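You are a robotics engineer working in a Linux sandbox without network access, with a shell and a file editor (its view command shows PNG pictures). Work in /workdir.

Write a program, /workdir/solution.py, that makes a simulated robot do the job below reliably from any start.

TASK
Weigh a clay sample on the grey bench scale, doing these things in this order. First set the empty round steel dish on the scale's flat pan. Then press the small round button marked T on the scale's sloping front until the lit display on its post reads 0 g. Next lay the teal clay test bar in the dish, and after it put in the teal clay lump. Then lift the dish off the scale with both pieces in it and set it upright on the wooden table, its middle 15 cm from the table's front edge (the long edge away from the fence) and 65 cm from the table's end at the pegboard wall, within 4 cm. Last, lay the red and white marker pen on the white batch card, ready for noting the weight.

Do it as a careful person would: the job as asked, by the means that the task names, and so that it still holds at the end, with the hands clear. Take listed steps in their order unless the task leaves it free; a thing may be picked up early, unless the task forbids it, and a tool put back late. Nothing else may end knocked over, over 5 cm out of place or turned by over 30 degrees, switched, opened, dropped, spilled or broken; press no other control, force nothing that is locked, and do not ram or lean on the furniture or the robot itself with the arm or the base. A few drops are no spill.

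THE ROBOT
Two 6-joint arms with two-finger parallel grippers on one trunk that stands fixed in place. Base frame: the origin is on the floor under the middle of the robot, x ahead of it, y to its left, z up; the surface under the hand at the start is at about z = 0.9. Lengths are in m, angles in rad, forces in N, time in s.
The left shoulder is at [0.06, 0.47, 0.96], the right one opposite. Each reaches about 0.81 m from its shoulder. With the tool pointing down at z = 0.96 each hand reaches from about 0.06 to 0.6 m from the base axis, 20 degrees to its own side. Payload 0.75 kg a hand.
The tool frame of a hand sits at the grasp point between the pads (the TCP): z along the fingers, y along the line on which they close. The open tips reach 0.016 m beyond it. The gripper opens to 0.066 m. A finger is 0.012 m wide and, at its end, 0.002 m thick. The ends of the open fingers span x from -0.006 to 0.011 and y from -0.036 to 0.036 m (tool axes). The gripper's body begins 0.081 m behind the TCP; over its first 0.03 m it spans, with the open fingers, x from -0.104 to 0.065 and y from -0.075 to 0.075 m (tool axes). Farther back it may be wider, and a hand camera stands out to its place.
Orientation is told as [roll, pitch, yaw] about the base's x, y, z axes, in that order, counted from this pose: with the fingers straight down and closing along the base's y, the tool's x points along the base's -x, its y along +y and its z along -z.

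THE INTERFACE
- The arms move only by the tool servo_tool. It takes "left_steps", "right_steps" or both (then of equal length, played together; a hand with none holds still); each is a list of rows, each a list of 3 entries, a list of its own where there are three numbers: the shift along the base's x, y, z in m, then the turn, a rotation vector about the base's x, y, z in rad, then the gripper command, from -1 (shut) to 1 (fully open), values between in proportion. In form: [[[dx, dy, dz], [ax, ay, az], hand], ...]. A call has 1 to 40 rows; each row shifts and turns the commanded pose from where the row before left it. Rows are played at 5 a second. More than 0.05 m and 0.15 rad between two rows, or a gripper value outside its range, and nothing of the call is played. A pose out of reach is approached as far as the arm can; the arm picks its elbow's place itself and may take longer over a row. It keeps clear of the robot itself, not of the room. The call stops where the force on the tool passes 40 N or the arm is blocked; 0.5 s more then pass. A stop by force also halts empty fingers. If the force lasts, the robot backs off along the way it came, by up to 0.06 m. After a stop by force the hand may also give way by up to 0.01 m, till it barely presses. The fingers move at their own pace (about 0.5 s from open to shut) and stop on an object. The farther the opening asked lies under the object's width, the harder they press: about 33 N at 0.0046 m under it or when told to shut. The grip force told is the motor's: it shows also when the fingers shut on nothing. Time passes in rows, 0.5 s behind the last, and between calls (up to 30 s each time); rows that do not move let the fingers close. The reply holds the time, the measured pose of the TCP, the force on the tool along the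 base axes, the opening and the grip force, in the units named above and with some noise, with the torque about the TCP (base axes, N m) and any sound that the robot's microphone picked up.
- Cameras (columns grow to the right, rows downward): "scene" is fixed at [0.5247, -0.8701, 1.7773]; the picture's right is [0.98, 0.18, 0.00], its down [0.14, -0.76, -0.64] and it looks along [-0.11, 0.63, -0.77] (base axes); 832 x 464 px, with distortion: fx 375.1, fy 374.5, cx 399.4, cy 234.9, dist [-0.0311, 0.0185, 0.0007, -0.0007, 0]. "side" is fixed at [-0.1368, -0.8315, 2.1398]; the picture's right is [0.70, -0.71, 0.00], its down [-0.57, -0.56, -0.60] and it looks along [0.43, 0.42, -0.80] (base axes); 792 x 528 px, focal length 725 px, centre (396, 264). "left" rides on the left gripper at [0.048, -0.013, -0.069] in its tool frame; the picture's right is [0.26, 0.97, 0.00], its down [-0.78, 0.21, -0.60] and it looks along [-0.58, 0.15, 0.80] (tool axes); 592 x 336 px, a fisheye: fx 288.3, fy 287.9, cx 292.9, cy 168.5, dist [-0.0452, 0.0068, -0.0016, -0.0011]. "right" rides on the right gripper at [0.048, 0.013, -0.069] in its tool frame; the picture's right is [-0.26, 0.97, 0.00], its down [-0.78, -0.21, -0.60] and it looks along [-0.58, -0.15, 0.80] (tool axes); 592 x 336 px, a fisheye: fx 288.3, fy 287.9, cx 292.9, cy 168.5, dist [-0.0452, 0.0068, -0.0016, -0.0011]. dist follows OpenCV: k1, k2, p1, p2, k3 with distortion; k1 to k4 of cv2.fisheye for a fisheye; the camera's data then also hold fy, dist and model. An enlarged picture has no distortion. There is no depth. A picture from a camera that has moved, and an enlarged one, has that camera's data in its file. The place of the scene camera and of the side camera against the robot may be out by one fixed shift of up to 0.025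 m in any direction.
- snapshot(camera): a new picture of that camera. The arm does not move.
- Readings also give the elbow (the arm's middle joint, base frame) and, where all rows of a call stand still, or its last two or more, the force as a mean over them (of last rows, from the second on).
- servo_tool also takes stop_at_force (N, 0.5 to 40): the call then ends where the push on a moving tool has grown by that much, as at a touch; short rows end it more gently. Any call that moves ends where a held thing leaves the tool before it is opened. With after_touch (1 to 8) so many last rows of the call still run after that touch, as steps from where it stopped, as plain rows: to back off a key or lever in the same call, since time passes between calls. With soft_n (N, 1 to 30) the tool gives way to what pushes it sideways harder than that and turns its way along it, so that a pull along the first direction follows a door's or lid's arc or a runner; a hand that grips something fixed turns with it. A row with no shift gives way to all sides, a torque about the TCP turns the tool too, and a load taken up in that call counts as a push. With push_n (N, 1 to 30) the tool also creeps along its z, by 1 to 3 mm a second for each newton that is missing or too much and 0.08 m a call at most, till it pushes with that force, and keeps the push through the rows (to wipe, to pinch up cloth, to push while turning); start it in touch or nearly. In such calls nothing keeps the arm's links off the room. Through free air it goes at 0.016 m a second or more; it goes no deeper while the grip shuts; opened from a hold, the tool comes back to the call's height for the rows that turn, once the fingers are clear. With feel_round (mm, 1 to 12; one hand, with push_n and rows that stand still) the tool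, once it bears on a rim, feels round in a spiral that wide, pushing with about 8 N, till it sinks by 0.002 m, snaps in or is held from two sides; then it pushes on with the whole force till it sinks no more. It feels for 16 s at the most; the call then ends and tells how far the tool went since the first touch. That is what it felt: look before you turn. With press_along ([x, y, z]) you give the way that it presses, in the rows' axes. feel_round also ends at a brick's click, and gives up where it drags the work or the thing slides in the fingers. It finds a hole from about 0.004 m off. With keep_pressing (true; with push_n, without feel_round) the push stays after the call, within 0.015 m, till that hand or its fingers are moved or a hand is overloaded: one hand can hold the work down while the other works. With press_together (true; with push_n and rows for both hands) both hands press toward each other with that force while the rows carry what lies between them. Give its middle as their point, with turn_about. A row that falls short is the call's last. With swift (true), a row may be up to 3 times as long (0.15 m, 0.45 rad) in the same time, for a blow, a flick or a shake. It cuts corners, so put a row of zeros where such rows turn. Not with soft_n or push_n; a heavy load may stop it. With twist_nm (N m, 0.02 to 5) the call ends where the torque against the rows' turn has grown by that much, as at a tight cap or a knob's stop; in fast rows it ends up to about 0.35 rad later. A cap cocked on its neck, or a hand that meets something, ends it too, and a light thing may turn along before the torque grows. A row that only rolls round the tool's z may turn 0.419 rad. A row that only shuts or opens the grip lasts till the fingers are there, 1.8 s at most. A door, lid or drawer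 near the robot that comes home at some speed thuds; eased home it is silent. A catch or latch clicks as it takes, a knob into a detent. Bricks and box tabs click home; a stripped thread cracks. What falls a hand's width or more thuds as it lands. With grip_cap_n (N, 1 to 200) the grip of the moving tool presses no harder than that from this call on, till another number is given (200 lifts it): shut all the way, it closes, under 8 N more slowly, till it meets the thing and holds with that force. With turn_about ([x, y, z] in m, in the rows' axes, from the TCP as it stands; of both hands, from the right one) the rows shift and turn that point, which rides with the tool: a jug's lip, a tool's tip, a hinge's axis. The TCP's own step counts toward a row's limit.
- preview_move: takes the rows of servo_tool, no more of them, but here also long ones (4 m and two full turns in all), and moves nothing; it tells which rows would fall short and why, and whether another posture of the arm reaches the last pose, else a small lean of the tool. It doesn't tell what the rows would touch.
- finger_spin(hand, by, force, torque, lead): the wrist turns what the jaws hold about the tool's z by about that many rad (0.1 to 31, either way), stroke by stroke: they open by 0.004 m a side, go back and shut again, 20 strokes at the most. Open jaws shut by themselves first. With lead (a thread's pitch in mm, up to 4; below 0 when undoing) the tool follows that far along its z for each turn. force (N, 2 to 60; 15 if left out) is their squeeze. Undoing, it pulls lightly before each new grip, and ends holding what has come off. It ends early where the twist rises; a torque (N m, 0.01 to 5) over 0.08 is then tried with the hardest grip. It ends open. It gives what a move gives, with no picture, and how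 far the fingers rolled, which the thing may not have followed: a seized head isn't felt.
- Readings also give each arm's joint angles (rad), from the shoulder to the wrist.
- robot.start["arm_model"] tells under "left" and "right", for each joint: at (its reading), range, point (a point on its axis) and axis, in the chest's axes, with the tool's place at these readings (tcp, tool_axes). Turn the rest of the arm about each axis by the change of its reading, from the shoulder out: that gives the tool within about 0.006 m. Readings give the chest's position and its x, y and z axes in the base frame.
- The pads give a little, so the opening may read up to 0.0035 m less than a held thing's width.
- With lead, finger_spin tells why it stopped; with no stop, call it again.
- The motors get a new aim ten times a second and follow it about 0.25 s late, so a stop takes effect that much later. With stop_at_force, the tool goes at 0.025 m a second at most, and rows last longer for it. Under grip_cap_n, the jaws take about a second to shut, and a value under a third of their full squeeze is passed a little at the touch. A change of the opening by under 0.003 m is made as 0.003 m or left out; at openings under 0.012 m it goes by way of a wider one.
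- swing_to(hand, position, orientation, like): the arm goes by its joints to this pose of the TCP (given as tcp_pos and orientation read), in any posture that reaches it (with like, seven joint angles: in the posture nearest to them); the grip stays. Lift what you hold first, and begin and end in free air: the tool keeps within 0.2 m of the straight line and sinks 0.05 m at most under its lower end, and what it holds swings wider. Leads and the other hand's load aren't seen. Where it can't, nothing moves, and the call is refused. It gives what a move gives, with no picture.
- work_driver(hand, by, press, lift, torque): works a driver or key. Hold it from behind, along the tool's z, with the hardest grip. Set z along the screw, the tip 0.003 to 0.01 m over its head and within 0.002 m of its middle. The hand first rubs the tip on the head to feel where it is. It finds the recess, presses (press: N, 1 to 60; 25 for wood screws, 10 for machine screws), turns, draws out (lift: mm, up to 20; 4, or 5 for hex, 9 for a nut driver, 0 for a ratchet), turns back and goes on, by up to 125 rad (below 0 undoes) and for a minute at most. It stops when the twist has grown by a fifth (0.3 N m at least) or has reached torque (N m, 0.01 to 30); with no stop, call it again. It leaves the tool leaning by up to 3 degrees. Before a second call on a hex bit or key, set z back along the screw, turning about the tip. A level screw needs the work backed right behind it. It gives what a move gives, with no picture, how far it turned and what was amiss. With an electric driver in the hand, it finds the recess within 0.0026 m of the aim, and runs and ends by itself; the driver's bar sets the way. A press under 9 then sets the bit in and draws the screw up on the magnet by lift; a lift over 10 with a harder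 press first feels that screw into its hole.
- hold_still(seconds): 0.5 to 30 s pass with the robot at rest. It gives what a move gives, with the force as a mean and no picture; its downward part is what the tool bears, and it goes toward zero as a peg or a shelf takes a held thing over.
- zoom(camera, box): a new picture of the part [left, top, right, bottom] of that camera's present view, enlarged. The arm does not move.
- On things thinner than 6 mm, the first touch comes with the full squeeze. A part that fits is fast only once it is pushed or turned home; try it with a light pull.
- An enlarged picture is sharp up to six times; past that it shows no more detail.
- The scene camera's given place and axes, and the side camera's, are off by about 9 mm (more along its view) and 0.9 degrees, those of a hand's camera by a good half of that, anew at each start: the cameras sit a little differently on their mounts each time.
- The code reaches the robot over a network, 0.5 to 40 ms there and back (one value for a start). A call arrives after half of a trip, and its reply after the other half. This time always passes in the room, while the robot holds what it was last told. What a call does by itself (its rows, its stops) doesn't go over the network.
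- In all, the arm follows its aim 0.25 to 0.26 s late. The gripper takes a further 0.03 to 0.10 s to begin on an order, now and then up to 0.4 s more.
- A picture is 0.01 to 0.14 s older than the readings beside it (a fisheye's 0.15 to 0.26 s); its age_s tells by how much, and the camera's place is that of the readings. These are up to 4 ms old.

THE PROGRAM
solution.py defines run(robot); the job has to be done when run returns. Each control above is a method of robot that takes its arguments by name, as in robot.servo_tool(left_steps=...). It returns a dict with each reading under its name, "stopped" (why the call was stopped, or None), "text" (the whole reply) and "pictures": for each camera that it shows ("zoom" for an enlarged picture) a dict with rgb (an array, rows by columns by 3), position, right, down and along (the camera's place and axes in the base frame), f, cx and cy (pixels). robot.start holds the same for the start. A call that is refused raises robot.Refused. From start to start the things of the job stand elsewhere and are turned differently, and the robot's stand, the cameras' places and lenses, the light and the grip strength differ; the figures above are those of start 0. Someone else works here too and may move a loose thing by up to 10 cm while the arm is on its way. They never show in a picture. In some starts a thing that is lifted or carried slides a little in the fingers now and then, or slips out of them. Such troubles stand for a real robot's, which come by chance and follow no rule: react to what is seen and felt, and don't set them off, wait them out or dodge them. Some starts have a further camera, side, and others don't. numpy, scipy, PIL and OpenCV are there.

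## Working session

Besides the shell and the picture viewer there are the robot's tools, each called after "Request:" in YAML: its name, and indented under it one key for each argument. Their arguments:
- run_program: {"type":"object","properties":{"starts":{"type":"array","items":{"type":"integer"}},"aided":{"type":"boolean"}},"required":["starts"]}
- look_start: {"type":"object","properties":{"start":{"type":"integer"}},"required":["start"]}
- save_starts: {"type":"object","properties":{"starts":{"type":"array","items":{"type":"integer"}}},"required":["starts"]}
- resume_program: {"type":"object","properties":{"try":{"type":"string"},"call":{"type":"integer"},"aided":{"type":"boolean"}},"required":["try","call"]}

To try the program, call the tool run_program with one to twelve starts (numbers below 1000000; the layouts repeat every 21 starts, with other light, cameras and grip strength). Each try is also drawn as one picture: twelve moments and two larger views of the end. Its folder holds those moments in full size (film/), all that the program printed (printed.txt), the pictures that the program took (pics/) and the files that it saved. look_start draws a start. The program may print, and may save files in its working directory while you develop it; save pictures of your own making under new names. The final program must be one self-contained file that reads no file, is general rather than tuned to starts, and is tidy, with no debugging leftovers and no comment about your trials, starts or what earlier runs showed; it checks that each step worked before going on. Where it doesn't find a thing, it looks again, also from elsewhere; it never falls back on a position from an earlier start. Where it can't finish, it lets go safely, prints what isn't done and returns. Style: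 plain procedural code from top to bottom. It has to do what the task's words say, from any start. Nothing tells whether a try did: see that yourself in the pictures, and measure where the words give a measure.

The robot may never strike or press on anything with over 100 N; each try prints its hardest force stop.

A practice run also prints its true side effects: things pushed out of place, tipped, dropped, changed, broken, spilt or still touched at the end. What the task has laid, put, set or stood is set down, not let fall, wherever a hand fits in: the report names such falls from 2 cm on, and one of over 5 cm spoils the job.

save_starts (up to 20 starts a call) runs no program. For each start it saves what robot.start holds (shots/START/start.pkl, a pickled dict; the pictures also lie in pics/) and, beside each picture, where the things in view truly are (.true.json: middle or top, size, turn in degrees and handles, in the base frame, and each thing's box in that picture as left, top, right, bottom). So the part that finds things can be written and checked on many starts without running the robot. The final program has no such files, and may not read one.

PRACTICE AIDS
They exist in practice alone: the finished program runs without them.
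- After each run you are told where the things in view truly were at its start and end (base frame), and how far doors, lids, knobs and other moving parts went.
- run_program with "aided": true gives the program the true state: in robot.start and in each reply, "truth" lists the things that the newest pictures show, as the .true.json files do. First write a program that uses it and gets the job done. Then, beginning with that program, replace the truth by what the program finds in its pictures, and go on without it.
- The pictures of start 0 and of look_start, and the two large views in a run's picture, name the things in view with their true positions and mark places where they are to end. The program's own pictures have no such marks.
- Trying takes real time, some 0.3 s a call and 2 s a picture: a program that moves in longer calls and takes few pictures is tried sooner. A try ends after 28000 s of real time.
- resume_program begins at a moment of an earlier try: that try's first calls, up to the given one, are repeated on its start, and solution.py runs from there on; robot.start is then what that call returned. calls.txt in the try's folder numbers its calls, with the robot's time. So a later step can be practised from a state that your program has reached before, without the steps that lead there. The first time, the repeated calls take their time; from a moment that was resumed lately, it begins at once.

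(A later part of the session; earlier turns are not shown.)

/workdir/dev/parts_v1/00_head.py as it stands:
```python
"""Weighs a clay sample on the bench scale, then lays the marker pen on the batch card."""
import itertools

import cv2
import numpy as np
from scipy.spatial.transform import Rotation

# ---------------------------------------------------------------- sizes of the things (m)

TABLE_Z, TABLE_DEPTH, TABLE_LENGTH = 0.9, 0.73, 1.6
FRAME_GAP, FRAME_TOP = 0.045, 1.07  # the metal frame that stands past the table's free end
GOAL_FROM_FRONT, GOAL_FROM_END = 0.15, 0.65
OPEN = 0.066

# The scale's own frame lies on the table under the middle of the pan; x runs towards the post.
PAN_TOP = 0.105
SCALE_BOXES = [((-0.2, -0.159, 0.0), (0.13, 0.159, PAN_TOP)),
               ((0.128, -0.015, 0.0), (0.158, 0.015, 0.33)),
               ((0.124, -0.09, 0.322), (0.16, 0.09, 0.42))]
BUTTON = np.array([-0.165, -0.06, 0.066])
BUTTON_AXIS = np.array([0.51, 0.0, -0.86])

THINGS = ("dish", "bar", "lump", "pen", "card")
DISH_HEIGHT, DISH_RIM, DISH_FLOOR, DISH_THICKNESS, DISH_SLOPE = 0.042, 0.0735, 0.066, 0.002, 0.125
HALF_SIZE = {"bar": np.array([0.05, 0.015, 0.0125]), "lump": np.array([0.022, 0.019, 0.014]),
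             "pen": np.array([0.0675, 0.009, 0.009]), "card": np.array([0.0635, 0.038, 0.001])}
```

```bash
cd /workdir/dev; cat parts/00_head.py parts/10_kin.py parts/20_cam.py
```

```text
"""Weighs a clay sample on the bench scale, then lays the marker pen on the batch card."""
import itertools
from functools import partial

import cv2
import numpy as np
from scipy.spatial.transform import Rotation

# ---------------------------------------------------------------- sizes of the things (m)

TABLE_Z, TABLE_DEPTH, TABLE_LENGTH = 0.9, 0.73, 1.6
FRAME_GAP, FRAME_TOP = 0.045, 1.07  # the metal frame that stands past the table's free end
GOAL_FROM_FRONT, GOAL_FROM_END = 0.15, 0.65
OPEN = 0.066

# The scale's own frame lies on the table under the middle of the pan; x runs towards the post.
PAN_TOP = 0.105
SCALE_BOXES = [((-0.2, -0.159, 0.0), (0.13, 0.159, PAN_TOP)),
               ((0.128, -0.015, 0.0), (0.158, 0.015, 0.33)),
               ((0.124, -0.09, 0.322), (0.16, 0.09, 0.42))]
BUTTON = np.array([-0.165, -0.06, 0.066])
BUTTON_AXIS = np.array([0.51, 0.0, -0.86])
DISPLAY = np.array([0.126, 0.0, 0.377])

THINGS = ("dish", "bar", "lump", "pen", "card")
DISH_HEIGHT, DISH_RIM, DISH_FOOT = 0.042, 0.0735, 0.065
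DISH_FLOOR, DISH_SLOPE = 0.0135, 0.34  # the height at which things lie in it, and its wall's lean
HALF_SIZE = {"bar": np.array([0.05, 0.015, 0.0125]), "lump": np.array([0.022, 0.018, 0.014]),
             "pen": np.array([0.0675, 0.009, 0.009]), "card": np.array([0.0635, 0.038, 0.001])}

# ---------------------------------------------------------------- arm kinematics

SHOULDER = {"left": np.array([0.06, 0.47, 0.96]), "right": np.array([0.06, -0.47, 0.96])}
JOINT_SIGN = {"left": np.array([-1.0, 1, 1, -1, 1, -1]), "right": np.ones(6)}
UPPER_ARM, UPPER_BEND, FOREARM, TOOL_LENGTH = 0.3059, 0.1974, 0.300, 0.200
JOINT_LOW = np.array([-1.6, -1.75, 0.035, -2.95, 0.25, -2.95])
JOINT_HIGH = np.array([1.6, 1.19, 2.9, 2.95, 2.13, 2.95])
WRIST_REACH = 0.599
EASY_REACH = 0.572  # on a straighter arm, the joints' friction reads as a large force
DOWN = np.diag([-1.0, 1.0, -1.0])
UP = np.array([0.0, 0.0, 1.0])
YAWS = np.radians(np.arange(0, 360, 15))
RING = np.stack([np.cos(YAWS), np.sin(YAWS), 0 * YAWS], 1)


def unit(v):
    return v / (np.linalg.norm(v, axis=-1, keepdims=True) + 1e-12)


def turn(vector):
    """Rotation matrices from rotation vectors."""
    vector = np.asarray(vector, float)
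    return Rotation.from_rotvec(vector.reshape(-1, 3)).as_matrix().reshape(vector.shape + (3,))


def turn_vector(matrix):
    return Rotation.from_matrix(matrix).as_rotvec()


def about(axis, angle):
    """Rotation matrices about the x (0), y (1) or z (2) axis."""
    matrix = np.zeros(np.shape(angle) + (3, 3))
    i, j = (axis + 1) % 3, (axis + 2) % 3
    matrix[..., axis, axis] = 1
    matrix[..., i, i] = matrix[..., j, j] = np.cos(angle)
    matrix[..., j, i] = np.sin(angle)
    matrix[..., i, j] = -np.sin(angle)
    return matrix


def rotate(matrix, vector):
    return np.einsum("...ij,...j->...i", matrix, vector)


def arm_pose(hand, q):
    """TCP, tool axes and elbow for joint angles (any leading shape)."""
    waist = about(2, q[..., 0])
    elbow = SHOULDER[hand] + UPPER_ARM * (waist @ about(1, q[..., 1] + UPPER_BEND))[..., 2]
    forearm = waist @ about(1, q[..., 1] + q[..., 2])
    axes = forearm @ about(2, q[..., 3]) @ about(1, q[..., 4]) @ about(2, q[..., 5])
    return elbow + FOREARM * forearm[..., 2] + TOOL_LENGTH * axes[..., 2], axes, elbow


def arm_joints(hand, tcp, axes):
    """Elbow-up joint angles for tool poses, and the length from shoulder to wrist."""
    wrist = tcp - TOOL_LENGTH * axes[..., 2] - SHOULDER[hand]
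    stretch = np.linalg.norm(wrist, axis=-1)
    d = np.clip(stretch, 0.05, UPPER_ARM + FOREARM - 1e-4)
    waist = np.arctan2(wrist[..., 1], wrist[..., 0])
    line = np.arctan2(np.hypot(wrist[..., 0], wrist[..., 1]), wrist[..., 2])
    upper = line - np.arccos((UPPER_ARM ** 2 + d * d - FOREARM ** 2) / (2 * UPPER_ARM * d))
    fore = line + np.arccos((FOREARM ** 2 + d * d - UPPER_ARM ** 2) / (2 * FOREARM * d))
    m = np.swapaxes(about(2, waist) @ about(1, fore), -1, -2) @ axes
    q = np.stack([waist, upper - UPPER_BEND, fore - upper + UPPER_BEND,
                  np.arctan2(m[..., 1, 2], m[..., 0, 2]), np.arccos(np.clip(m[..., 2, 2], -1, 1)),
                  np.arctan2(m[..., 2, 1], -m[..., 2, 0])], -1)
    return q, stretch


def read_joints(reply, hand):
    """The motors' angles, by way of the tool's reading, which is steadier than their own."""
    told = np.array(reply[hand + "_joint angles"])[[0, 1, 3, 4, 5, 6]] * JOINT_SIGN[hand]
    axes = Rotation.from_euler("xyz", reply[hand + "_orientation"]).as_matrix() @ DOWN
    q, _ = arm_joints(hand, np.array(reply[hand + "_tcp_pos"]), axes)
    return q if np.abs(q - told).max() < 0.05 else told


def tool_axes(heading, tilt, roll):
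    """Fingers down, their tips tilted towards the heading, then rolled about the tool's z."""
    return about(2, heading) @ about(1, -np.asarray(tilt, float)) @ DOWN @ about(2, roll)


# ---------------------------------------------------------------- pictures

def camera_axes(picture):
    return np.stack([picture["right"], picture["down"], picture["along"]], 1)


def placed(picture, position, axes):
    return dict(picture, position=position, right=axes[:, 0], down=axes[:, 1], along=axes[:, 2])


def project(picture, points):
    """Pixel indices (column, row) of points; those behind the camera fall far outside."""
    x, y, z = np.moveaxis((points - picture["position"]) @ camera_axes(picture), -1, 0)
    if picture.get("model") == "fisheye":
        r = np.hypot(x, y) + 1e-12
        angle = np.arctan2(r, z)
        k, s = picture["dist"], angle * angle
        gain = angle * (1 + s * (k[0] + s * (k[1] + s * (k[2] + s * k[3])))) / r
        a, b, ahead = x * gain, y * gain, angle < 1.08
    else:
        a, b = x / np.maximum(z, 1e-3), y / np.maximum(z, 1e-3)
        s = a * a + b * b
        ahead = (z > 0.01) & (s < 4)
        if "dist" in picture:
            k1, k2, p1, p2, k3 = picture["dist"]
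            gain = 1 + s * (k1 + s * (k2 + s * k3))
            a, b = (a * gain + 2 * p1 * a * b + p2 * (s + 2 * a * a),
                    b * gain + 2 * p2 * a * b + p1 * (s + 2 * b * b))
    pixels = np.stack([picture["cx"] - 0.5 + picture["f"] * a,
                       picture["cy"] - 0.5 + picture.get("fy", picture["f"]) * b], -1)
    return np.where(ahead[..., None], pixels, -9999.0)


def in_picture(picture, pixels, border=2):
    rows, columns = picture["rgb"].shape[:2]
    return ((pixels >= border) & (pixels <= [columns - 1 - border, rows - 1 - border])).all(-1)


def sample(image, pixels):
    """Bilinear look-up of an image at pixels of any leading shape; zero outside."""
    flat = pixels.reshape(-1, 2).astype(np.float32)
    padded = np.zeros((-(-len(flat) // 1024) * 1024, 2), np.float32)
    padded[:len(flat)] = flat
    values = cv2.remap(image, padded.reshape(-1, 1024, 2), None, cv2.INTER_LINEAR)
    values = values.reshape((-1,) + image.shape[2:])[:len(flat)]
    return values.reshape(pixels.shape[:-1] + image.shape[2:])


def plane_grid(low, high, step, z):
    """Points of a level plane; rows run along x and columns along y."""
    x, y = np.meshgrid(np.arange(low[0], high[0], step), np.arange(low[1], high[1], step), indexing="ij")
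    return np.stack([x, y, np.full_like(x, z)], -1)


def top_view(picture, grid):
    """The picture as it falls on a plane grid, smoothed where it is finer than the grid."""
    middle = grid[len(grid) // 2, grid.shape[1] // 2]
    distance = min(np.linalg.norm(middle - picture["position"]), 1.5 * (picture["position"][2] - middle[2]))
    pixels_per_cell = picture["f"] * (grid[1, 0, 0] - grid[0, 0, 0]) / max(distance, 0.05)
    image = cv2.GaussianBlur(picture["rgb"].astype(np.float32), (0, 0), np.clip(0.35 * pixels_per_cell, 0.3, 2.5))
    return sample(image, project(picture, grid))


def hit_plane(origin, rays, z):
    return origin + rays * ((z - origin[..., 2:]) / np.minimum(rays[..., 2:], -0.02))


def chroma(image):
    """Two colour measures that do not depend on brightness: red over blue, and purple over green."""
    level = np.log(image.astype(np.float32) + 6)
    return np.stack([level[..., 0] - level[..., 2], level[..., 0] + level[..., 2] - 2 * level[..., 1]], -1)


def disc(diameter):
    return cv2.getStructuringElement(cv2.MORPH_ELLIPSE, (diameter, diameter))


def grown(mask, diameter):
    return cv2.dilate(mask.astype(np.uint8), disc(diameter)) > 0


def shrunk(mask, diameter):
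    return cv2.erode(mask.astype(np.uint8), disc(diameter)) > 0
```

```bash
cd /workdir/dev; export OMP_NUM_THREADS=1 OPENBLAS_NUM_THREADS=1; ./build.sh rec.py; (nohup python t42.py > /tmp/t42.out 2>&1 &); cat parts/50_clear.py parts/60_move.py
```

```text
# ---------------------------------------------------------------- keeping clear

def hand_balls(opening):
    """Balls (x, y, z, radius) in the tool's frame that cover the fingers, the gripper and the wrist."""
    balls = []
    for side in (-1, 1):
        for z, back, front, radius in [(0.0135, -0.002, 0.008, 0.0025), (0.005, -0.002, 0.009, 0.0035),
                                       (-0.007, -0.004, 0.012, 0.0055), (-0.02, -0.006, 0.015, 0.008),
                                       (-0.035, -0.008, 0.017, 0.0115), (-0.052, -0.011, 0.017, 0.015),
                                       (-0.07, -0.012, 0.012, 0.015)]:
            balls += [(x, side * (opening / 2 + radius), z, radius) for x in (back, (back + front) / 2, front)]
    balls += [(x, y, -0.09, 0.012) for x in (-0.02, 0.02) for y in (-0.065, -0.04, 0.04, 0.065)]
    balls += [(0.052, y, -0.076, 0.015) for y in (-0.013, 0.013)]
    balls += [(x, y, z, 0.016) for x, z in ((-0.097, -0.107), (-0.074, -0.116)) for y in (-0.011, 0.011)]
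    balls += [(0, 0, -0.115, 0.04), (0, 0, -0.16, 0.035), (0, 0, -0.2, 0.04)]
    return np.array(balls)


def box_distance(points, low, high):
    x, y, z = [np.abs(points[..., k] - (low[k] + high[k]) / 2) - (high[k] - low[k]) / 2 for k in range(3)]
    outside = np.sqrt(np.maximum(x, 0) ** 2 + np.maximum(y, 0) ** 2 + np.maximum(z, 0) ** 2)
    return outside + np.minimum(np.maximum(np.maximum(x, y), z), 0)


def scale_distance(scale, points, sunk=0.0):
    """Distance to the scale, with its body counted lower by so much."""
    local = to_scale(scale, points)
    post, display = [box_distance(local, *box) for box in SCALE_BOXES[1:]]
    local = local + sunk * UP
    slope = np.minimum((BUTTON - local) @ BUTTON_AXIS - 0.002, box_distance(local, (-0.12, -0.2, 0), (0.2, 0.2, 0.2)))
    return np.minimum(np.maximum(box_distance(local, *SCALE_BOXES[0]), slope), np.minimum(post, display))


def thing_distance(name, pose, points):
    local = (points - pose[:3]) @ about(2, pose[3])
    rounding = 0.012 if name == "lump" else 0.0
    return box_distance(local, rounding - HALF_SIZE[name], HALF_SIZE[name] - rounding) - rounding


def wall_radius(height):
    return DISH_RIM - (DISH_HEIGHT - height) * np.tan(DISH_SLOPE)


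def dish_distance(base, points):
    radius = np.hypot(points[..., 0] - base[0], points[..., 1] - base[1])
    height = points[..., 2] - base[2]
    level = np.clip(height - (wall_radius(height) - radius) * np.sin(2 * DISH_SLOPE) / 2, 0, DISH_HEIGHT)
    return np.hypot(radius - wall_radius(level), height - level) - 0.0015


def room_distance(world, points, ignore=()):
    """Distance from points to the nearest thing that is known to be there."""
    frame = np.maximum(points[..., 1] - (world["end"] - TABLE_LENGTH - FRAME_GAP), points[..., 2] - FRAME_TOP)
    nearest = np.minimum(world["end"] - points[..., 1], frame)
    if "table" not in ignore:
        nearest = np.minimum(nearest, points[..., 2] - TABLE_Z)
    nearest = np.minimum(nearest, scale_distance(world["scale"], points, 0.015 * ("pan" in ignore)))
    if "dish" not in ignore and world["dish"] is not None:
        nearest = np.minimum(nearest, dish_distance(world["dish"], points))
    for name in ("bar", "lump", "pen"):
        if name not in ignore and world[name] is not None:
            nearest = np.minimum(nearest, thing_distance(name, world[name], points))
    for x, y, radius, height in world["clutter"]:
        aside = np.hypot(points[..., 0] - x, points[..., 1] - y) - radius
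        nearest = np.minimum(nearest, np.maximum(aside, points[..., 2] - TABLE_Z - height))
    return nearest


def ball_clearance(world, tcp, axes, balls, ignore=()):
    points = tcp[..., None, :] + balls[..., :3] @ np.swapaxes(axes, -1, -2)
    return (room_distance(world, points.reshape(-1, 3), ignore).reshape(points.shape[:-1]) - balls[..., 3]).min(-1)


def arm_clearance(world, hand, q, balls, ignore=()):
    """Least gap between the room and the hand's balls or the forearm."""
    tcp, axes, elbow = arm_pose(hand, q)
    wrist = tcp - TOOL_LENGTH * axes[..., 2]
    forearm = elbow[..., None, :] + np.linspace(0.2, 0.85, 4)[:, None] * (wrist - elbow)[..., None, :]
    return np.minimum(ball_clearance(world, tcp, axes, balls, ignore), room_distance(world, forearm).min(-1) - 0.04)


def joint_offsets(world, hand):
    return world["calibration"][CALIBRATION[hand]][:6]


def within_limits(world, hand, q):
    motors = q - joint_offsets(world, hand)
    return ((motors > JOINT_LOW) & (motors < JOINT_HIGH)).all(-1)


def reach(world, hand, tcp, axes):
    """True joint angles for true tool poses, whether the arm can take them, and its stretch."""
    q, stretch = arm_joints(hand, tcp, axes)
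    return q, (stretch < WRIST_REACH) & (stretch > 0.2) & within_limits(world, hand, q), stretch


def beyond(value, start, scale):
    return (np.maximum(value - start, 0) / scale) ** 2


def posture_cost(world, hand, tcp, axes):
    """Joint angles, and a cost that grows towards the arm's limits and is infinite past them."""
    q, possible, stretch = reach(world, hand, tcp, axes)
    cost = beyond(stretch, 0.54, 0.05) + beyond(stretch, EASY_REACH, 0.01) + beyond(-stretch, -0.32, 0.08)
    cost += beyond(-q[..., 4], -0.75, 0.35) + beyond(q[..., 4], 1.9, 0.2)
    cost += beyond(np.abs(q[..., 3]), 1.0, 0.8) + beyond(np.abs(q[..., 5]), 1.8, 0.9)
    return q, np.where(possible & (stretch < WRIST_REACH - 0.004), cost, np.inf)


def raised(hand, tcp, axes, rise, inward=0.0):
    """The TCP higher up, at first in the fingers' plane, and drawn in so far that the arm does not straighten."""
    closing = axes[..., 1]
    slant = -closing * [1, 1, 0] * closing[..., 2:] / np.maximum(1 - closing[..., 2:] ** 2, 0.5)
    shift = rise * UP + min(rise, 0.03) * slant
    wrist = tcp - TOOL_LENGTH * axes[..., 2] - SHOULDER[hand]
    limit = np.maximum(np.linalg.norm(wrist, axis=-1, keepdims=True) - 0.4 * max(rise - 0.025, 0), EASY_REACH)
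    allowed = np.sqrt(np.maximum(limit ** 2 - (wrist + shift)[..., 2:] ** 2, 0.01))
    outward = (wrist + shift) * [1, 1, 0]
    return tcp + shift - unit(outward) * np.maximum(np.linalg.norm(outward, axis=-1, keepdims=True) - allowed, inward)


def leg(hand, start, end, level):
    """A straight path in the joints; if level, changed so that the tool turns about the vertical only."""
    path = np.linspace(start, end, 17)
    if level:
        tcp, axes, _ = arm_pose(hand, path[1:])
        m = axes @ axes[-1].T
        upright = about(2, np.arctan2(m[:, 1, 0] - m[:, 0, 1], m[:, 0, 0] + m[:, 1, 1])) @ axes[-1]
        path[1:] = arm_joints(hand, tcp + TOOL_LENGTH * (upright - axes)[..., 2], upright)[0]
    return path


def keeps_clear(gaps, wanted):
    """Whether a path keeps the wanted gap, leaving out the way off its start and on to its end."""
    part = np.linspace(0, 1, len(gaps))
    needed = np.minimum(min(gaps[0], wanted) + 0.1 * part, min(gaps[-1], wanted) + 0.1 * (1 - part))
    return (gaps >= np.minimum(needed, wanted) - 0.002).all()


def free_path(world, hand, start, end, balls, level):
    """The corners of a clear joint path, by way of raised and drawn-in poses if need be; or None."""
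    def eased(q, rise, inward):
        tcp, axes, _ = arm_pose(hand, q)
        q, possible, _ = reach(world, hand, raised(hand, tcp, axes, rise, inward), axes)
        return [q] if possible else []

    routes = [[start, end]]
    for rise, inward in [(0.04, 0), (0.08, 0.02), (0.12, 0.02), (0.12, 0.07), (0.06, 0.1), (0.17, 0.1), (0.12, 0.18), (0.2, 0.2)]:
        first, last = eased(start, rise, inward), eased(end, rise, inward)
        routes += [[start] + via + [end] for via in (first, last, first + last)]
    if not level:
        home = reach(world, hand, *park_pose(hand))[0]
        routes += [route[:2] + [home] + route[2:] for route in routes if len(route) == 4] + [[start, home, end]]
    paths = [np.concatenate([leg(hand, a, b, level) for a, b in zip(route, route[1:])]) for route in routes]
    gaps = [arm_clearance(world, hand, path, balls) for path in paths]
    for wanted in (0.04, 0.025, 0.012):
        for route, path, gap in zip(routes, paths, gaps):
            smooth = np.abs(np.diff(path, axis=0)).max() < 0.6 and within_limits(world, hand, path[3:]).all()
            if keeps_clear(gap, wanted) and (smooth or not level):
                return route
    return None


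def park_pose(hand):
    return SHOULDER[hand] + [0.19, 0.0, 0.18], DOWN


# ---------------------------------------------------------------- moving and looking

def true_joints(world, hand):
    return read_joints(world["reply"], hand) + joint_offsets(world, hand)


def true_pose(world, hand):
    return arm_pose(hand, true_joints(world, hand))[:2]


def grip_value(opening):
    return float(np.clip(2 * opening / OPEN - 1, -1, 1))


def send(world, hand, rows, **options):
    """Plays rows in as many calls as they need; gives the reason if one was stopped."""
    for first in range(0, len(rows), 40):
        world["reply"] = world["robot"].servo_tool(**{hand + "_steps": rows[first:first + 40]}, **options)
        if world["reply"]["stopped"]:
            return world["reply"]["stopped"]
    return None


def follow(world, hand, path, speed):
    """Moves along a path of true joint angles from where the arm is, with a soft start and stop."""
    motors = path - joint_offsets(world, hand)
    tcp, axes, _ = arm_pose(hand, motors)
    shifts = np.linalg.norm(np.diff(tcp, axis=0), axis=1)
    turns = np.linalg.norm(turn_vector(axes[1:] @ np.swapaxes(axes[:-1], 1, 2)), axis=1)
    swings = np.abs(np.diff(motors, axis=0)).max(1)
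    length = np.r_[0, np.cumsum(np.maximum(shifts, np.maximum(turns, swings) / 4) + 1e-9)]
    count = int(np.ceil(length[-1] / (0.2 * speed))) + 2
    pace = np.minimum(np.minimum(np.arange(1, count + 1), np.arange(count, 0, -1)), 3)
    places = np.r_[0, np.cumsum(pace)] / pace.sum() * length[-1]
    tcp, axes, _ = arm_pose(hand, np.stack([np.interp(places, length, joint) for joint in motors.T], 1))
    turns = turn_vector(axes[1:] @ np.swapaxes(axes[:-1], 1, 2))
    grip = grip_value(world["opening"][hand])
    return send(world, hand, [[s.tolist(), t.tolist(), grip] for s, t in zip(np.diff(tcp, axis=0), turns)])


def straight(world, hand, tcp, axes, speed=0.06):
    """Moves the tool straight from where it is to a pose near by."""
    here, facing = true_pose(world, hand)
    part = np.linspace(0, 1, 9)[:, None]
    path, _ = arm_joints(hand, here + part * (tcp - here), turn(part * turn_vector(axes @ facing.T)) @ facing)
    return follow(world, hand, np.unwrap(path, axis=0), speed)


def settle(world, hand, tcp, axes, within=0.002, rounds=4):
    """Takes out what the soft joints have left of the way to a pose."""
    for _ in range(rounds):
        here, facing = true_pose(world, hand)
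        if np.linalg.norm(tcp - here) < within and np.linalg.norm(turn_vector(axes @ facing.T)) < 12 * within:
            break
        stopped = straight(world, hand, tcp, axes)
        if stopped:
            return stopped
    return None


def vertical(world, hand, tcp, axes, rises):
    """Moves the tool through the given heights over a pose."""
    path = [arm_joints(hand, raised(hand, tcp, axes, rise), axes)[0] for rise in rises]
    return follow(world, hand, np.unwrap([true_joints(world, hand)] + path, axis=0), 0.05)


def press_on(world, hand, way, force):
    """Lets the tool creep along a direction till it pushes with that force."""
    still = [[0, 0, 0], [0, 0, 0], grip_value(world["opening"][hand])]
    return send(world, hand, [still] * 22, push_n=force, press_along=unit(way).tolist())


def has_load(world, hand):
    """Whether the shut fingers hold something; after a stop they first get the time to close."""
    if world["reply"]["stopped"]:
        set_fingers(world, hand, 0.0)
    return world["reply"][hand + "_width"] > 0.0012


def travel(world, hand, tcp, axes, level=False):
    """Takes the hand, and what it holds, to a pose by a clear way; tells whether it got there."""
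    end, possible, _ = reach(world, hand, tcp, axes)
    load = world["load"][hand]
    balls = hand_balls(world["opening"][hand]) if load is None else load
    for speed in np.array([1, 0.5, 0.3]) * (0.14 if load is None else 0.1):
        route = free_path(world, hand, true_joints(world, hand), end, balls, level) if possible else None
        if route is None or (load is not None and not has_load(world, hand)):
            return False
        if not any(follow(world, hand, leg(hand, true_joints(world, hand), q, level), speed) for q in route[1:]):
            return True
    return False


def park(world, hands):
    """Brings hands back to their rest, out of the way of the other arm and of the cameras."""
    for hand in hands:
        if np.linalg.norm(true_pose(world, hand)[0] - park_pose(hand)[0]) > 0.05:
            travel(world, hand, *park_pose(hand))


def other(hand):
    return [name for name in SHOULDER if name != hand]


def set_fingers(world, hand, opening, **options):
    world["opening"][hand] = opening
    return send(world, hand, [[[0, 0, 0], [0, 0, 0], grip_value(opening)]], **options)


def open_fingers(world, hand, opening):
    """Sets the empty fingers, at the hand's rest if there is no room for that where they are."""
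    if opening != world["opening"][hand]:
        if arm_clearance(world, hand, true_joints(world, hand), hand_balls(opening)) < 0.006:
            park(world, [hand])
        set_fingers(world, hand, opening)


def tagged(world, picture, camera):
    """A picture with its camera's name, told place and arm readings, and corrected."""
    arms = {hand: read_joints(world["reply"], hand) for hand in SHOULDER}
    balls = {hand: hand_balls(world["reply"][hand + "_width"]) if load is None else load for hand, load in world["load"].items()}
    told = (np.array(picture["position"]), camera_axes(picture))
    picture = dict(picture, camera=camera, told=told, joints=arms.get(camera), arms=arms, balls=balls, cache={})
    return corrected(picture, world["calibration"])


def snapshot(world, camera):
    """A new picture, taken once the arms have come to rest."""
    world["reply"] = world["robot"].hold_still(seconds=0.7)
    return tagged(world, world["robot"].snapshot(camera=camera)["pictures"][camera], camera)


def fixed_pictures(world):
    return [snapshot(world, camera) for camera in world["robot"].start["pictures"] if camera not in SHOULDER]
```

```bash
cd /workdir/dev; cat parts/70_survey.py parts/80_plan.py
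```

```text
# ---------------------------------------------------------------- first look round

# Per pose: distance from the shoulder, y away from the scale, height, and heading (away from the
# scale), tilt and roll of the tool in degrees.
SURVEY_POSES = [(0.33, 0.30, 1.15, 0, 0, 0), (0.40, 0.38, 1.08, 0, -10, -75), (0.60, 0.38, 1.05, 0, 35, -70),
                (0.46, 0.42, 1.07, -70, 25, 0), (0.54, 0.33, 1.04, 0, 15, 0), (0.65, 0.34, 1.04, 0, 42, 60),
                (0.45, 0.28, 1.07, 0, 0, 80), (0.44, 0.38, 1.09, 70, 25, 20)]


def survey_pictures(world, hand, poses):
    """Hand pictures of the bare table on that hand's side of the scale, from unlike postures."""
    side = np.sign(SHOULDER[hand][1])
    pictures = []
    park(world, other(hand))
    open_fingers(world, hand, OPEN)
    for distance, away, z, heading, tilt, roll in poses:
        dy = np.clip(world["scale"][1] + side * away - SHOULDER[hand][1], -0.8 * distance, 0.8 * distance)
        dx = np.sqrt(distance ** 2 - dy ** 2)
        tcp = np.array([SHOULDER[hand][0] + dx, SHOULDER[hand][1] + dy, z])
        axes = tool_axes(np.arctan2(dy, dx) + side * np.radians(heading), np.radians(tilt), side * np.radians(roll))
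        q, possible, _ = reach(world, hand, tcp, axes)
        if possible and arm_clearance(world, hand, q, hand_balls(OPEN)) > 0.03 and travel(world, hand, tcp, axes):
            pictures.append(snapshot(world, hand))
    return pictures


def look_at(world, hand, point, direction, distance):
    """A list of one hand picture of a point, seen in about that direction; empty if no pose allows it."""
    side = np.sign(SHOULDER[hand][1])
    heading, tilt, roll, farther = pose_grid(YAWS, np.radians(np.arange(0, 76, 15)), YAWS[::2], (1, 1.3, 1.6)).T
    axes = tool_axes(heading, tilt, roll)
    sight = axes @ unit(np.array([-0.46, 0.12 * side, 0.89]))
    tcp = point - distance * farther[:, None] * sight - axes @ [0.048, -0.013 * side, -0.069]
    q, cost = posture_cost(world, hand, tcp, axes)
    cost += 16 * (1 - sight @ direction) + 4 * (farther - 1) + 0.25 * np.abs(q - true_joints(world, hand)).sum(-1)
    best = np.argsort(cost)[:600]
    best = best[np.isfinite(cost[best]) & (arm_clearance(world, hand, q[best], hand_balls(OPEN)) > 0.06)]
    park(world, other(hand))
    open_fingers(world, hand, OPEN)
    for k in best[:3]:
        if travel(world, hand, tcp[k], axes[k]):
            return [snapshot(world, hand)]
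    return []


def find(world, name, pictures, near=None, radius=0.14):
    """Finds a thing in pictures and notes its place, or that this is unknown; tells whether it did."""
    if name == "dish":
        world[name] = find_dish(world, pictures, near, radius)
    else:
        world[name] = find_shape(world, pictures, name, near, radius)
    if world[name] is not None:
        world["last"][name] = world[name]
    return world[name] is not None


def nearest_hand(point):
    return min(SHOULDER, key=lambda hand: np.linalg.norm(point[:3] - SHOULDER[hand]))


def check_round(world, hand, point):
    """Looks down at a point, and finds the things again that should lie round it."""
    pictures = look_at(world, hand, point[:3], -UP, 0.24)
    for name in THINGS:
        if pictures and name in world["last"] and np.linalg.norm(world["last"][name][:2] - point[:2]) < 0.06:
            find(world, name, pictures, world["last"][name], 0.04)


def locate(world, name):
    """Makes sure that a thing's place is known: looks where it last was, then over the whole table."""
    if world[name] is not None:
        return True
    last = world["last"].get(name)
    if last is not None:
        pictures = []
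        for direction, distance in (([0, 0, -1], 0.24), ([0.3, 0.4, -1], 0.3), ([0.3, -0.4, -1], 0.3)):
            pictures += look_at(world, nearest_hand(last), last[:3], unit(np.array(direction)), distance)
            if pictures and find(world, name, pictures, last, 0.15):
                return True
    park(world, SHOULDER)
    pictures = fixed_pictures(world)
    for hand in SHOULDER:
        pictures += survey_pictures(world, hand, SURVEY_POSES[::2])
        if find(world, name, pictures):
            return True
    return False


def learn_table(world, pictures):
    """Notes the wood's colour for each camera and the table's edges; tells whether these were seen."""
    for camera in {p["camera"] for p in pictures}:
        colours = [np.r_[p["cache"]["wood"]] for p in pictures if p["camera"] == camera and p["cache"].get("wood")]
        if not colours:
            return False
        world["wood"][camera] = np.median(colours, 0)
    front, end = table_edges(world, pictures)
    if front is not None and end is not None:
        world["front"], world["end"] = front, end
    return front is not None and end is not None


def first_look(world):
    """Finds the scale and the table roughly, in the fixed cameras; tells whether it did."""
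    fixed = fixed_pictures(world)
    world["scale"], fit = max((search_scale(p) for p in fixed), key=lambda f: f[1])
    world["clutter"] = [(0.6, 0.0, 2.0, 0.075)]
    for picture in fixed:
        table_wood(picture, world["scale"], 3.0)
    return fit > 0.15 and learn_table(world, fixed)


def look_round(world):
    """Calibrates arms and cameras, and finds the scale, the table's edges and the things on it."""
    if not any(first_look(world) for _ in range(3)):
        return False
    near = []
    for aside in (0.0, 0.07):
        for hand in SHOULDER:
            near += survey_pictures(world, hand, np.add(SURVEY_POSES, [0, aside, 0, 0, 0, 0]))
        park(world, SHOULDER)
        fixed = fixed_pictures(world)
        world["calibration"], agreeing = calibrate(fixed, near, world["scale"])
        if min(agreeing[hand] for hand in SHOULDER) >= 5:
            break
    else:
        return False
    fixed, near = [[corrected(p, world["calibration"]) for p in group] for group in (fixed, near)]
    world["scale"], _ = refine_scale(fixed, world["scale"], 0.008)
    if not learn_table(world, fixed + near):
        return False
    for name in THINGS:
        find(world, name, fixed + near)
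    world["clutter"] = find_clutter(world, fixed + near)
    return True


# ---------------------------------------------------------------- choosing grips and places

HOP_COST = 2.0

# Per thing: the openings to take it and to let it go, the squeeze and the push to set it down (N), and
# how far it may have slid in the fingers. For its grips: the offsets along it, the fingertips' gaps
# over what it stands on, and in degrees the tool's tilts, its cants and its turns off the narrow side.
HANDLING = {"dish": dict(take=0.03, release=0.026, squeeze=200, push=5, slide=0.032,
                         offsets=(0,), gaps=(DISH_FLOOR + 0.003,), tilts=(-44, -36, -27, -15, 0, 15, 27, 36, 44)),
            "bar": dict(take=0.05, release=0.04, squeeze=15, push=2, slide=0.018,
                        offsets=(-0.024, -0.012, 0), gaps=(0.004, 0.011), tilts=(0, 15, 27, 36, 43),
                        cants=(-25, -17, -9, 0, 9, 17, 25), turns=(0,)),
            "lump": dict(take=0.058, release=0.046, squeeze=15, push=2, slide=0.018,
                         offsets=(0,), gaps=(0.003,), tilts=(0, 15, 27, 36, 43),
                         cants=(-17, -9, 0, 9, 17), turns=(-25, -12, 0, 12, 25, 90)),
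            "pen": dict(take=0.036, release=0.032, squeeze=25, push=2, slide=0.03,
                        offsets=(-0.045, -0.03, -0.015, 0), gaps=(0.002,), tilts=(0, 15, 27, 36, 43),
                        cants=(-17, -12, -6, 0, 6, 12, 17), turns=(0,))}
RISE = 0.065


def thing_balls(name):
    """Balls (x, y, z, radius) in a thing's own frame that mark its extent."""
    if name == "dish":
        centres = np.r_[0.06 * RING + 0.008 * UP, 0.067 * RING[::2] + 0.034 * UP, 0.03 * RING[::4] + 0.008 * UP]
        return np.c_[centres, np.full(len(centres), 0.008)]
    if name == "lump":
        return np.array([[0, 0, 0.003, 0.02]])
    centres = pose_grid(np.linspace(-1, 1, 5), (-1, 1), (-1, 1)) * (HALF_SIZE[name] - 0.002)
    return np.c_[centres, np.full(len(centres), 0.002)]


def grip_table(name):
    """The ways to hold a thing: TCP and tool axes in its frame, balls round hand and thing, and cost."""
    how, grips = HANDLING[name], []
    floor, top = (0, DISH_HEIGHT) if name == "dish" else np.array([-1, 1]) * HALF_SIZE[name][2]
    for tilt, roll, offset, gap in itertools.product(np.radians(how["tilts"]), (0, np.pi), how["offsets"], how["gaps"]):
        axes = tool_axes(0, tilt, roll)
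        z = floor + gap + 0.005 * abs(np.sin(tilt))
        tip = np.array([offset + 0.5 * (top - z) * np.tan(tilt), 0, z])
        if name == "dish":
            axes = about(0, -DISH_SLOPE) @ axes
            tip[1] = wall_radius(z) - tip[0] ** 2 / (4 * DISH_FOOT)
        tcp = tip - axes @ FINGER_TIP
        body, thing = hand_balls(0.0), thing_balls(name)
        body = body[body[:, 2] < -0.06]
        if (tcp[2] + body[:, :3] @ axes[2] - body[:, 3]).min() > floor + 0.005:
            load = np.c_[(thing[:, :3] - tcp) @ axes, thing[:, 3]]
            grips.append(dict(tcp=tcp, axes=axes, take=np.r_[hand_balls(how["take"]), load - [0, 0, 0, 0.008]],
                              release=np.r_[hand_balls(how["release"]), load],
                              cost=(tilt / 0.6) ** 2 + (offset / 0.025) ** 2 + 150 * gap))
    return {key: np.array([grip[key] for grip in grips]) for key in grips[0]}


def grip_pose(grips, poses):
    """TCP and tool axes for a grip, or a table of them, on a thing at poses (x, y, z, yaw, cant)."""
    frames = about(2, poses[..., 3]) @ about(0, poses[..., 4])
    return poses[..., :3] + rotate(frames, grips["tcp"]), frames @ grips["axes"]


def with_contents(world, name):
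    return [name] + [piece for piece in ("bar", "lump") if name == "dish" and in_dish(world, piece)]


def without(world, name):
    """The world as it is while a thing, and what lies in it, is in the hand."""
    return dict(world, **dict.fromkeys(with_contents(world, name)))


def gap_cost(gaps):
    return np.where(gaps > 0.001, beyond(-gaps, -0.012, 0.008), np.inf)


def grip_costs(world, hand, grips, poses, phase):
    """The cost of each grip (columns) on a thing at each pose (rows), the way down to it included."""
    tcp, axes = grip_pose(grips, poses[:, None])
    _, cost = posture_cost(world, hand, tcp, axes)
    sideways = ((raised(hand, tcp, axes, 0.02) - tcp) * axes[..., 1]).sum(-1)
    cost += beyond(np.abs(sideways), 0.003, 0.003)
    floors = np.where(poses[:, 2:3] > TABLE_Z + PAN_TOP / 2, "pan", "table")
    for rise, floor in itertools.product((0, 0.025, 0.045, RISE), ("pan", "table")):
        cells = np.argwhere(np.isfinite(cost) & (floors == floor))
        for part in np.array_split(cells, len(cells) // 2000 + 1):
            at = tuple(part.T)
            q, possible, _ = reach(world, hand, raised(hand, tcp[at], axes[at], rise), axes[at])
            gaps = arm_clearance(world, hand, q, grips[phase][at[1]], [floor])
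            cost[at] += np.where(possible, gap_cost(gaps) / 2, np.inf)
    return cost


def with_yaws(places, yaws):
    return np.array([[*place[:3], yaw, 0] for place in places for yaw in yaws])


def holds(world, name):
    """The poses (rows) in which a thing can be taken, and their cost with each grip (columns)."""
    if name == "dish":
        return with_yaws([world[name]], YAWS), contents_cost(world)
    how, grips, (_, half_width, top) = HANDLING[name], grip_table(name), HALF_SIZE[name]
    flip, off, cant = np.radians(pose_grid((0, 180), how["turns"], how["cants"])).T
    lean = np.abs(np.sin(cant))
    higher = np.maximum(lean * how["take"] / 2 - 0.002, 0)
    poses = np.c_[world[name][:3] + higher[:, None] * UP, world[name][3] + flip + off, cant]
    upper_tip = (grips["tcp"] + grips["axes"] @ FINGER_TIP)[:, 2] + (higher + lean * half_width)[:, None]
    cost = (cant / 0.15) ** 2 + 5 * np.sin(2 * off) ** 2 + 6 * np.sin(off) ** 2
    return poses, np.where(upper_tip < top - 0.005, cost[:, None], np.inf)


def contents_cost(world):
    """The cost of each grip (columns) round the dish's rim (rows) for how near the fingers come to the clay."""
    grips = grip_table("dish")
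    tcp, axes = grip_pose(grips, with_yaws([world["dish"]], YAWS)[:, None])
    points = tcp[..., None, :] + hand_balls(HANDLING["dish"]["take"])[:, :3] @ np.swapaxes(axes, -1, -2)
    gaps = np.full(tcp.shape[:2], 1.0)
    for name in ("bar", "lump"):
        if in_dish(world, name):
            gaps = np.minimum(gaps, (thing_distance(name, world[name], points) - hand_balls(0.0)[:, 3]).min(-1))
    return gap_cost(gaps)


def goal_place(world):
    return np.array([world["front"] + GOAL_FROM_FRONT, world["end"] - GOAL_FROM_END, TABLE_Z])


def dish_spots(world):
    """Where the dish is and where it may stand: on the pan, at its goal, or on the table between the arms."""
    pan = from_scale(world["scale"], pose_grid((-0.04, -0.02, 0), np.linspace(-0.075, 0.075, 7), [PAN_TOP]))
    goal = goal_place(world) + np.r_[[[0, 0, 0]], 0.018 * RING[::3]]
    table = pose_grid(world["front"] + np.arange(0.09, 0.26, 0.03), world["scale"][1] + np.arange(-0.3, 0.4, 0.03), [TABLE_Z])
    table = table[np.all([np.linalg.norm(table - shoulder, axis=1) < 0.76 for shoulder in SHOULDER.values()], 0)]
    table = table[ball_clearance(without(world, "dish"), table, np.eye(3), thing_balls("dish"), ["table"]) > 0.02]
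    spots = np.r_[[world["dish"]], pan, goal, table]
    costs = {hand: grip_costs(without(world, "dish"), hand, grip_table("dish"), with_yaws(spots, YAWS), "take")
             .reshape(len(spots), len(YAWS), -1) for hand in SHOULDER}
    return spots, costs


def dish_routes(costs, blocked, finish):
    """The cost to go from each spot (rows) and turn (columns) of the dish, in hops by either hand."""
    index = np.arange(len(YAWS))
    to_go = finish[:, None] + 0.0 * index
    own = blocked + grip_table("dish")["cost"] + HOP_COST
    for cost in list(costs.values()) * 3:
        arrive = (cost[:, None] + to_go[:, index - index[:, None], None]).min((0, 2))
        to_go = np.minimum(to_go, (cost[:, (index + index[:, None]) % len(index)] + own + arrive).min((2, 3)))
    return to_go


def goal_cost(world, spots):
    off = np.linalg.norm(spots - goal_place(world), axis=1)
    return np.where(off < 0.02, 1.5 * (off / 0.018) ** 2, np.inf)


def loaded(world, yaw):
    """The world as it will be with the bar on one side of the dish and the lump on the other."""
    floor = world["dish"] + DISH_FLOOR * UP
    return dict(world, **{name: np.r_[floor + about(2, yaw) @ [0, aside, HALF_SIZE[name][2]], yaw]
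                          for name, aside in (("bar", 0.011), ("lump", -0.033))})


def transfer_cost(world, name, targets, extra):
    """The least cost of taking a thing to each target with one hand."""
    grips, (origins, own), rest = grip_table(name), holds(world, name), without(world, name)
    best = np.full(len(targets), np.inf)
    for hand in SHOULDER:
        take = (grip_costs(rest, hand, grips, origins, "take") + own).min(0) + grips["cost"]
        if np.isfinite(take).any():
            best = np.minimum(best, (take + grip_costs(rest, hand, grips, targets, "release")).min(1))
    return best + extra


def on_pan(world, bases):
    x, y, z = np.moveaxis(to_scale(world["scale"], bases), -1, 0)
    return (z > 0.05) & (np.abs(x) < 0.052) & (np.abs(y) < 0.092)


def pan_cost(world, spots, costs):
    """For the spots on the pan: how hard it is to fill the dish there and to take it to its goal."""
    onward = dish_routes(costs, contents_cost(loaded(world, 0.0)), goal_cost(world, spots)).min(1)
    cost = np.full(len(spots), np.inf)
    for k in np.flatnonzero(on_pan(world, spots)):
        future = dict(world, dish=spots[k])
        filling = 0.0 if world["bar"] is None else transfer_cost(future, "bar", *bar_places(future, 0.0)).min()
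        off_middle = ((to_scale(world["scale"], spots[k])[:2] / [0.04, 0.07]) ** 2).sum()
        cost[k] = min(onward[k], 30) + 2 * min(filling, 30) + 0.7 * off_middle
    return cost


def dish_targets(spots, to_go):
    """All spots in all turns, with the cost to go from there for each place of the grip on the rim."""
    index = np.arange(len(YAWS))
    return with_yaws(spots, YAWS), np.swapaxes(to_go[:, index - index[:, None]], 0, 1).reshape(len(index), -1)


def goal_targets(world):
    spots, costs = dish_spots(world)
    return dish_targets(spots, dish_routes(costs, contents_cost(world), goal_cost(world, spots)))


def with_hovering(targets, cost):
    """Adds the same targets a little higher, at a cost, for where the fingers do not fit in lower."""
    heights = np.array([0, 0.007, 0.014, 0.022])
    raised_targets = targets + heights[:, None, None] * [0, 0, 1, 0, 0]
    return raised_targets.reshape(-1, 5), (cost + 400 * heights[:, None] + np.zeros(len(targets))).ravel()


def lump_targets(world, count=30):
    """The roomiest places in the dish, in all turns."""
    places = np.concatenate([radius * RING for radius in (0.027, 0.033, 0.039)])
    places = world["dish"] + places + (DISH_FLOOR + HALF_SIZE["lump"][2]) * UP
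    room = room_distance(without(world, "lump"), places, ("table", "pan"))
    best = np.argsort(-room)[:count]
    return with_hovering(with_yaws(places[best], YAWS), np.repeat(beyond(-room[best], -0.026, 0.003), len(YAWS)))


def bar_places(world, cost):
    poses = np.concatenate([with_yaws([loaded(world, yaw)["bar"]], yaw + YAWS[::12]) for yaw in YAWS])
    return with_hovering(poses, np.repeat(cost + 0 * YAWS, 2))


def bar_targets(world):
    """Places at one side of the dish that leave room for the lump, and for the fingers on the rim."""
    spots, costs = dish_spots(world)
    cost = np.minimum(dish_routes(costs, contents_cost(loaded(world, 0.0)), goal_cost(world, spots))[0], 30)
    if world["lump"] is not None and not in_dish(world, "lump"):
        futures = [dict(loaded(world, yaw), lump=world["lump"]) for yaw in YAWS]
        cost += [min(transfer_cost(w, "lump", *lump_targets(w, 6)).min(), 30) for w in futures]
    return bar_places(world, cost)


def pen_targets(world):
    """Places on the card, best in its middle and along it."""
    offsets = pose_grid(np.linspace(-0.036, 0.036, 5), np.linspace(-0.02, 0.02, 5), [0.001 + HALF_SIZE["pen"][2]])
    cost = 2 * ((offsets[:, :2] / [0.036, 0.02]) ** 2).sum(1)[:, None] + 2 * np.sin(YAWS) ** 2
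    return with_yaws(posed(world["card"], offsets), world["card"][3] + YAWS), cost.ravel()


def with_hops(world, name, targets, extra):
    """Where no grip does well at both ends, adds free places on the table at which to change the grip."""
    if name == "dish" or transfer_cost(world, name, targets, extra).min() < extra.min() + 2 * HOP_COST:
        return targets, extra
    grips, rest = grip_table(name), without(world, name)
    places = pose_grid(world["front"] + np.arange(0.08, 0.4, 0.07), world["scale"][1] + np.arange(-0.56, 0.5, 0.07),
                       [TABLE_Z + HALF_SIZE[name][2]])
    places = places[room_distance(rest, places, ["table"]) > HALF_SIZE[name][0] + 0.025]
    if world["card"] is not None:
        places = places[thing_distance("card", world["card"], places) > HALF_SIZE[name][0] + 0.01]
    stops = with_yaws(places, YAWS)
    onward = np.full(len(stops), np.inf)
    for hand in SHOULDER:
        release = (grip_costs(rest, hand, grips, targets, "release") + extra[:, None]).min(0) + grips["cost"]
        if np.isfinite(release).any():
            onward = np.minimum(onward, (grip_costs(rest, hand, grips, stops, "take") + release).min(1))
    return np.r_[targets, stops], np.r_[extra, onward + HOP_COST]


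def carry_path(world, hand, grip, origin, target, level):
    ends = [reach(world, hand, raised(hand, tcp, axes, RISE), axes)[0]
            for tcp, axes in (grip_pose(grip, origin), grip_pose(grip, target))]
    return free_path(world, hand, *ends, grip["release"], level)


def choose_move(world, name, targets, extra):
    """The best hand, grip, pose to take the thing in and target, with a clear way between; or None."""
    grips, (origins, own), rest = grip_table(name), holds(world, name), without(world, name)
    extra = np.broadcast_to(extra, (len(origins), len(targets)))
    totals = []
    for hand in SHOULDER:
        q = [reach(world, hand, *grip_pose(grips, poses[:, None]))[0][..., 5] for poses in (origins, targets)]
        take = grip_costs(rest, hand, grips, origins, "take") + own + grips["cost"]
        release = grip_costs(rest, hand, grips, targets, "release") if np.isfinite(take).any() else 0.0
        totals.append(take[:, None] + release + extra[..., None] + 0.15 * np.abs(q[0][:, None] - q[1]))
    totals = np.array(totals)
    for _ in range(25):
        h, o, t, g = np.unravel_index(totals.argmin(), totals.shape)
        if np.isinf(totals[h, o, t, g]):
            break
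        hand, grip = list(SHOULDER)[h], {key: values[g] for key, values in grips.items()}
        if carry_path(rest, hand, grip, origins[o], targets[t], name == "dish"):
            return hand, grip, origins[o], targets[t]
        totals[h, o, np.abs(targets[:, 3] - targets[t, 3]) < 0.01, g] = np.inf
    return None
```

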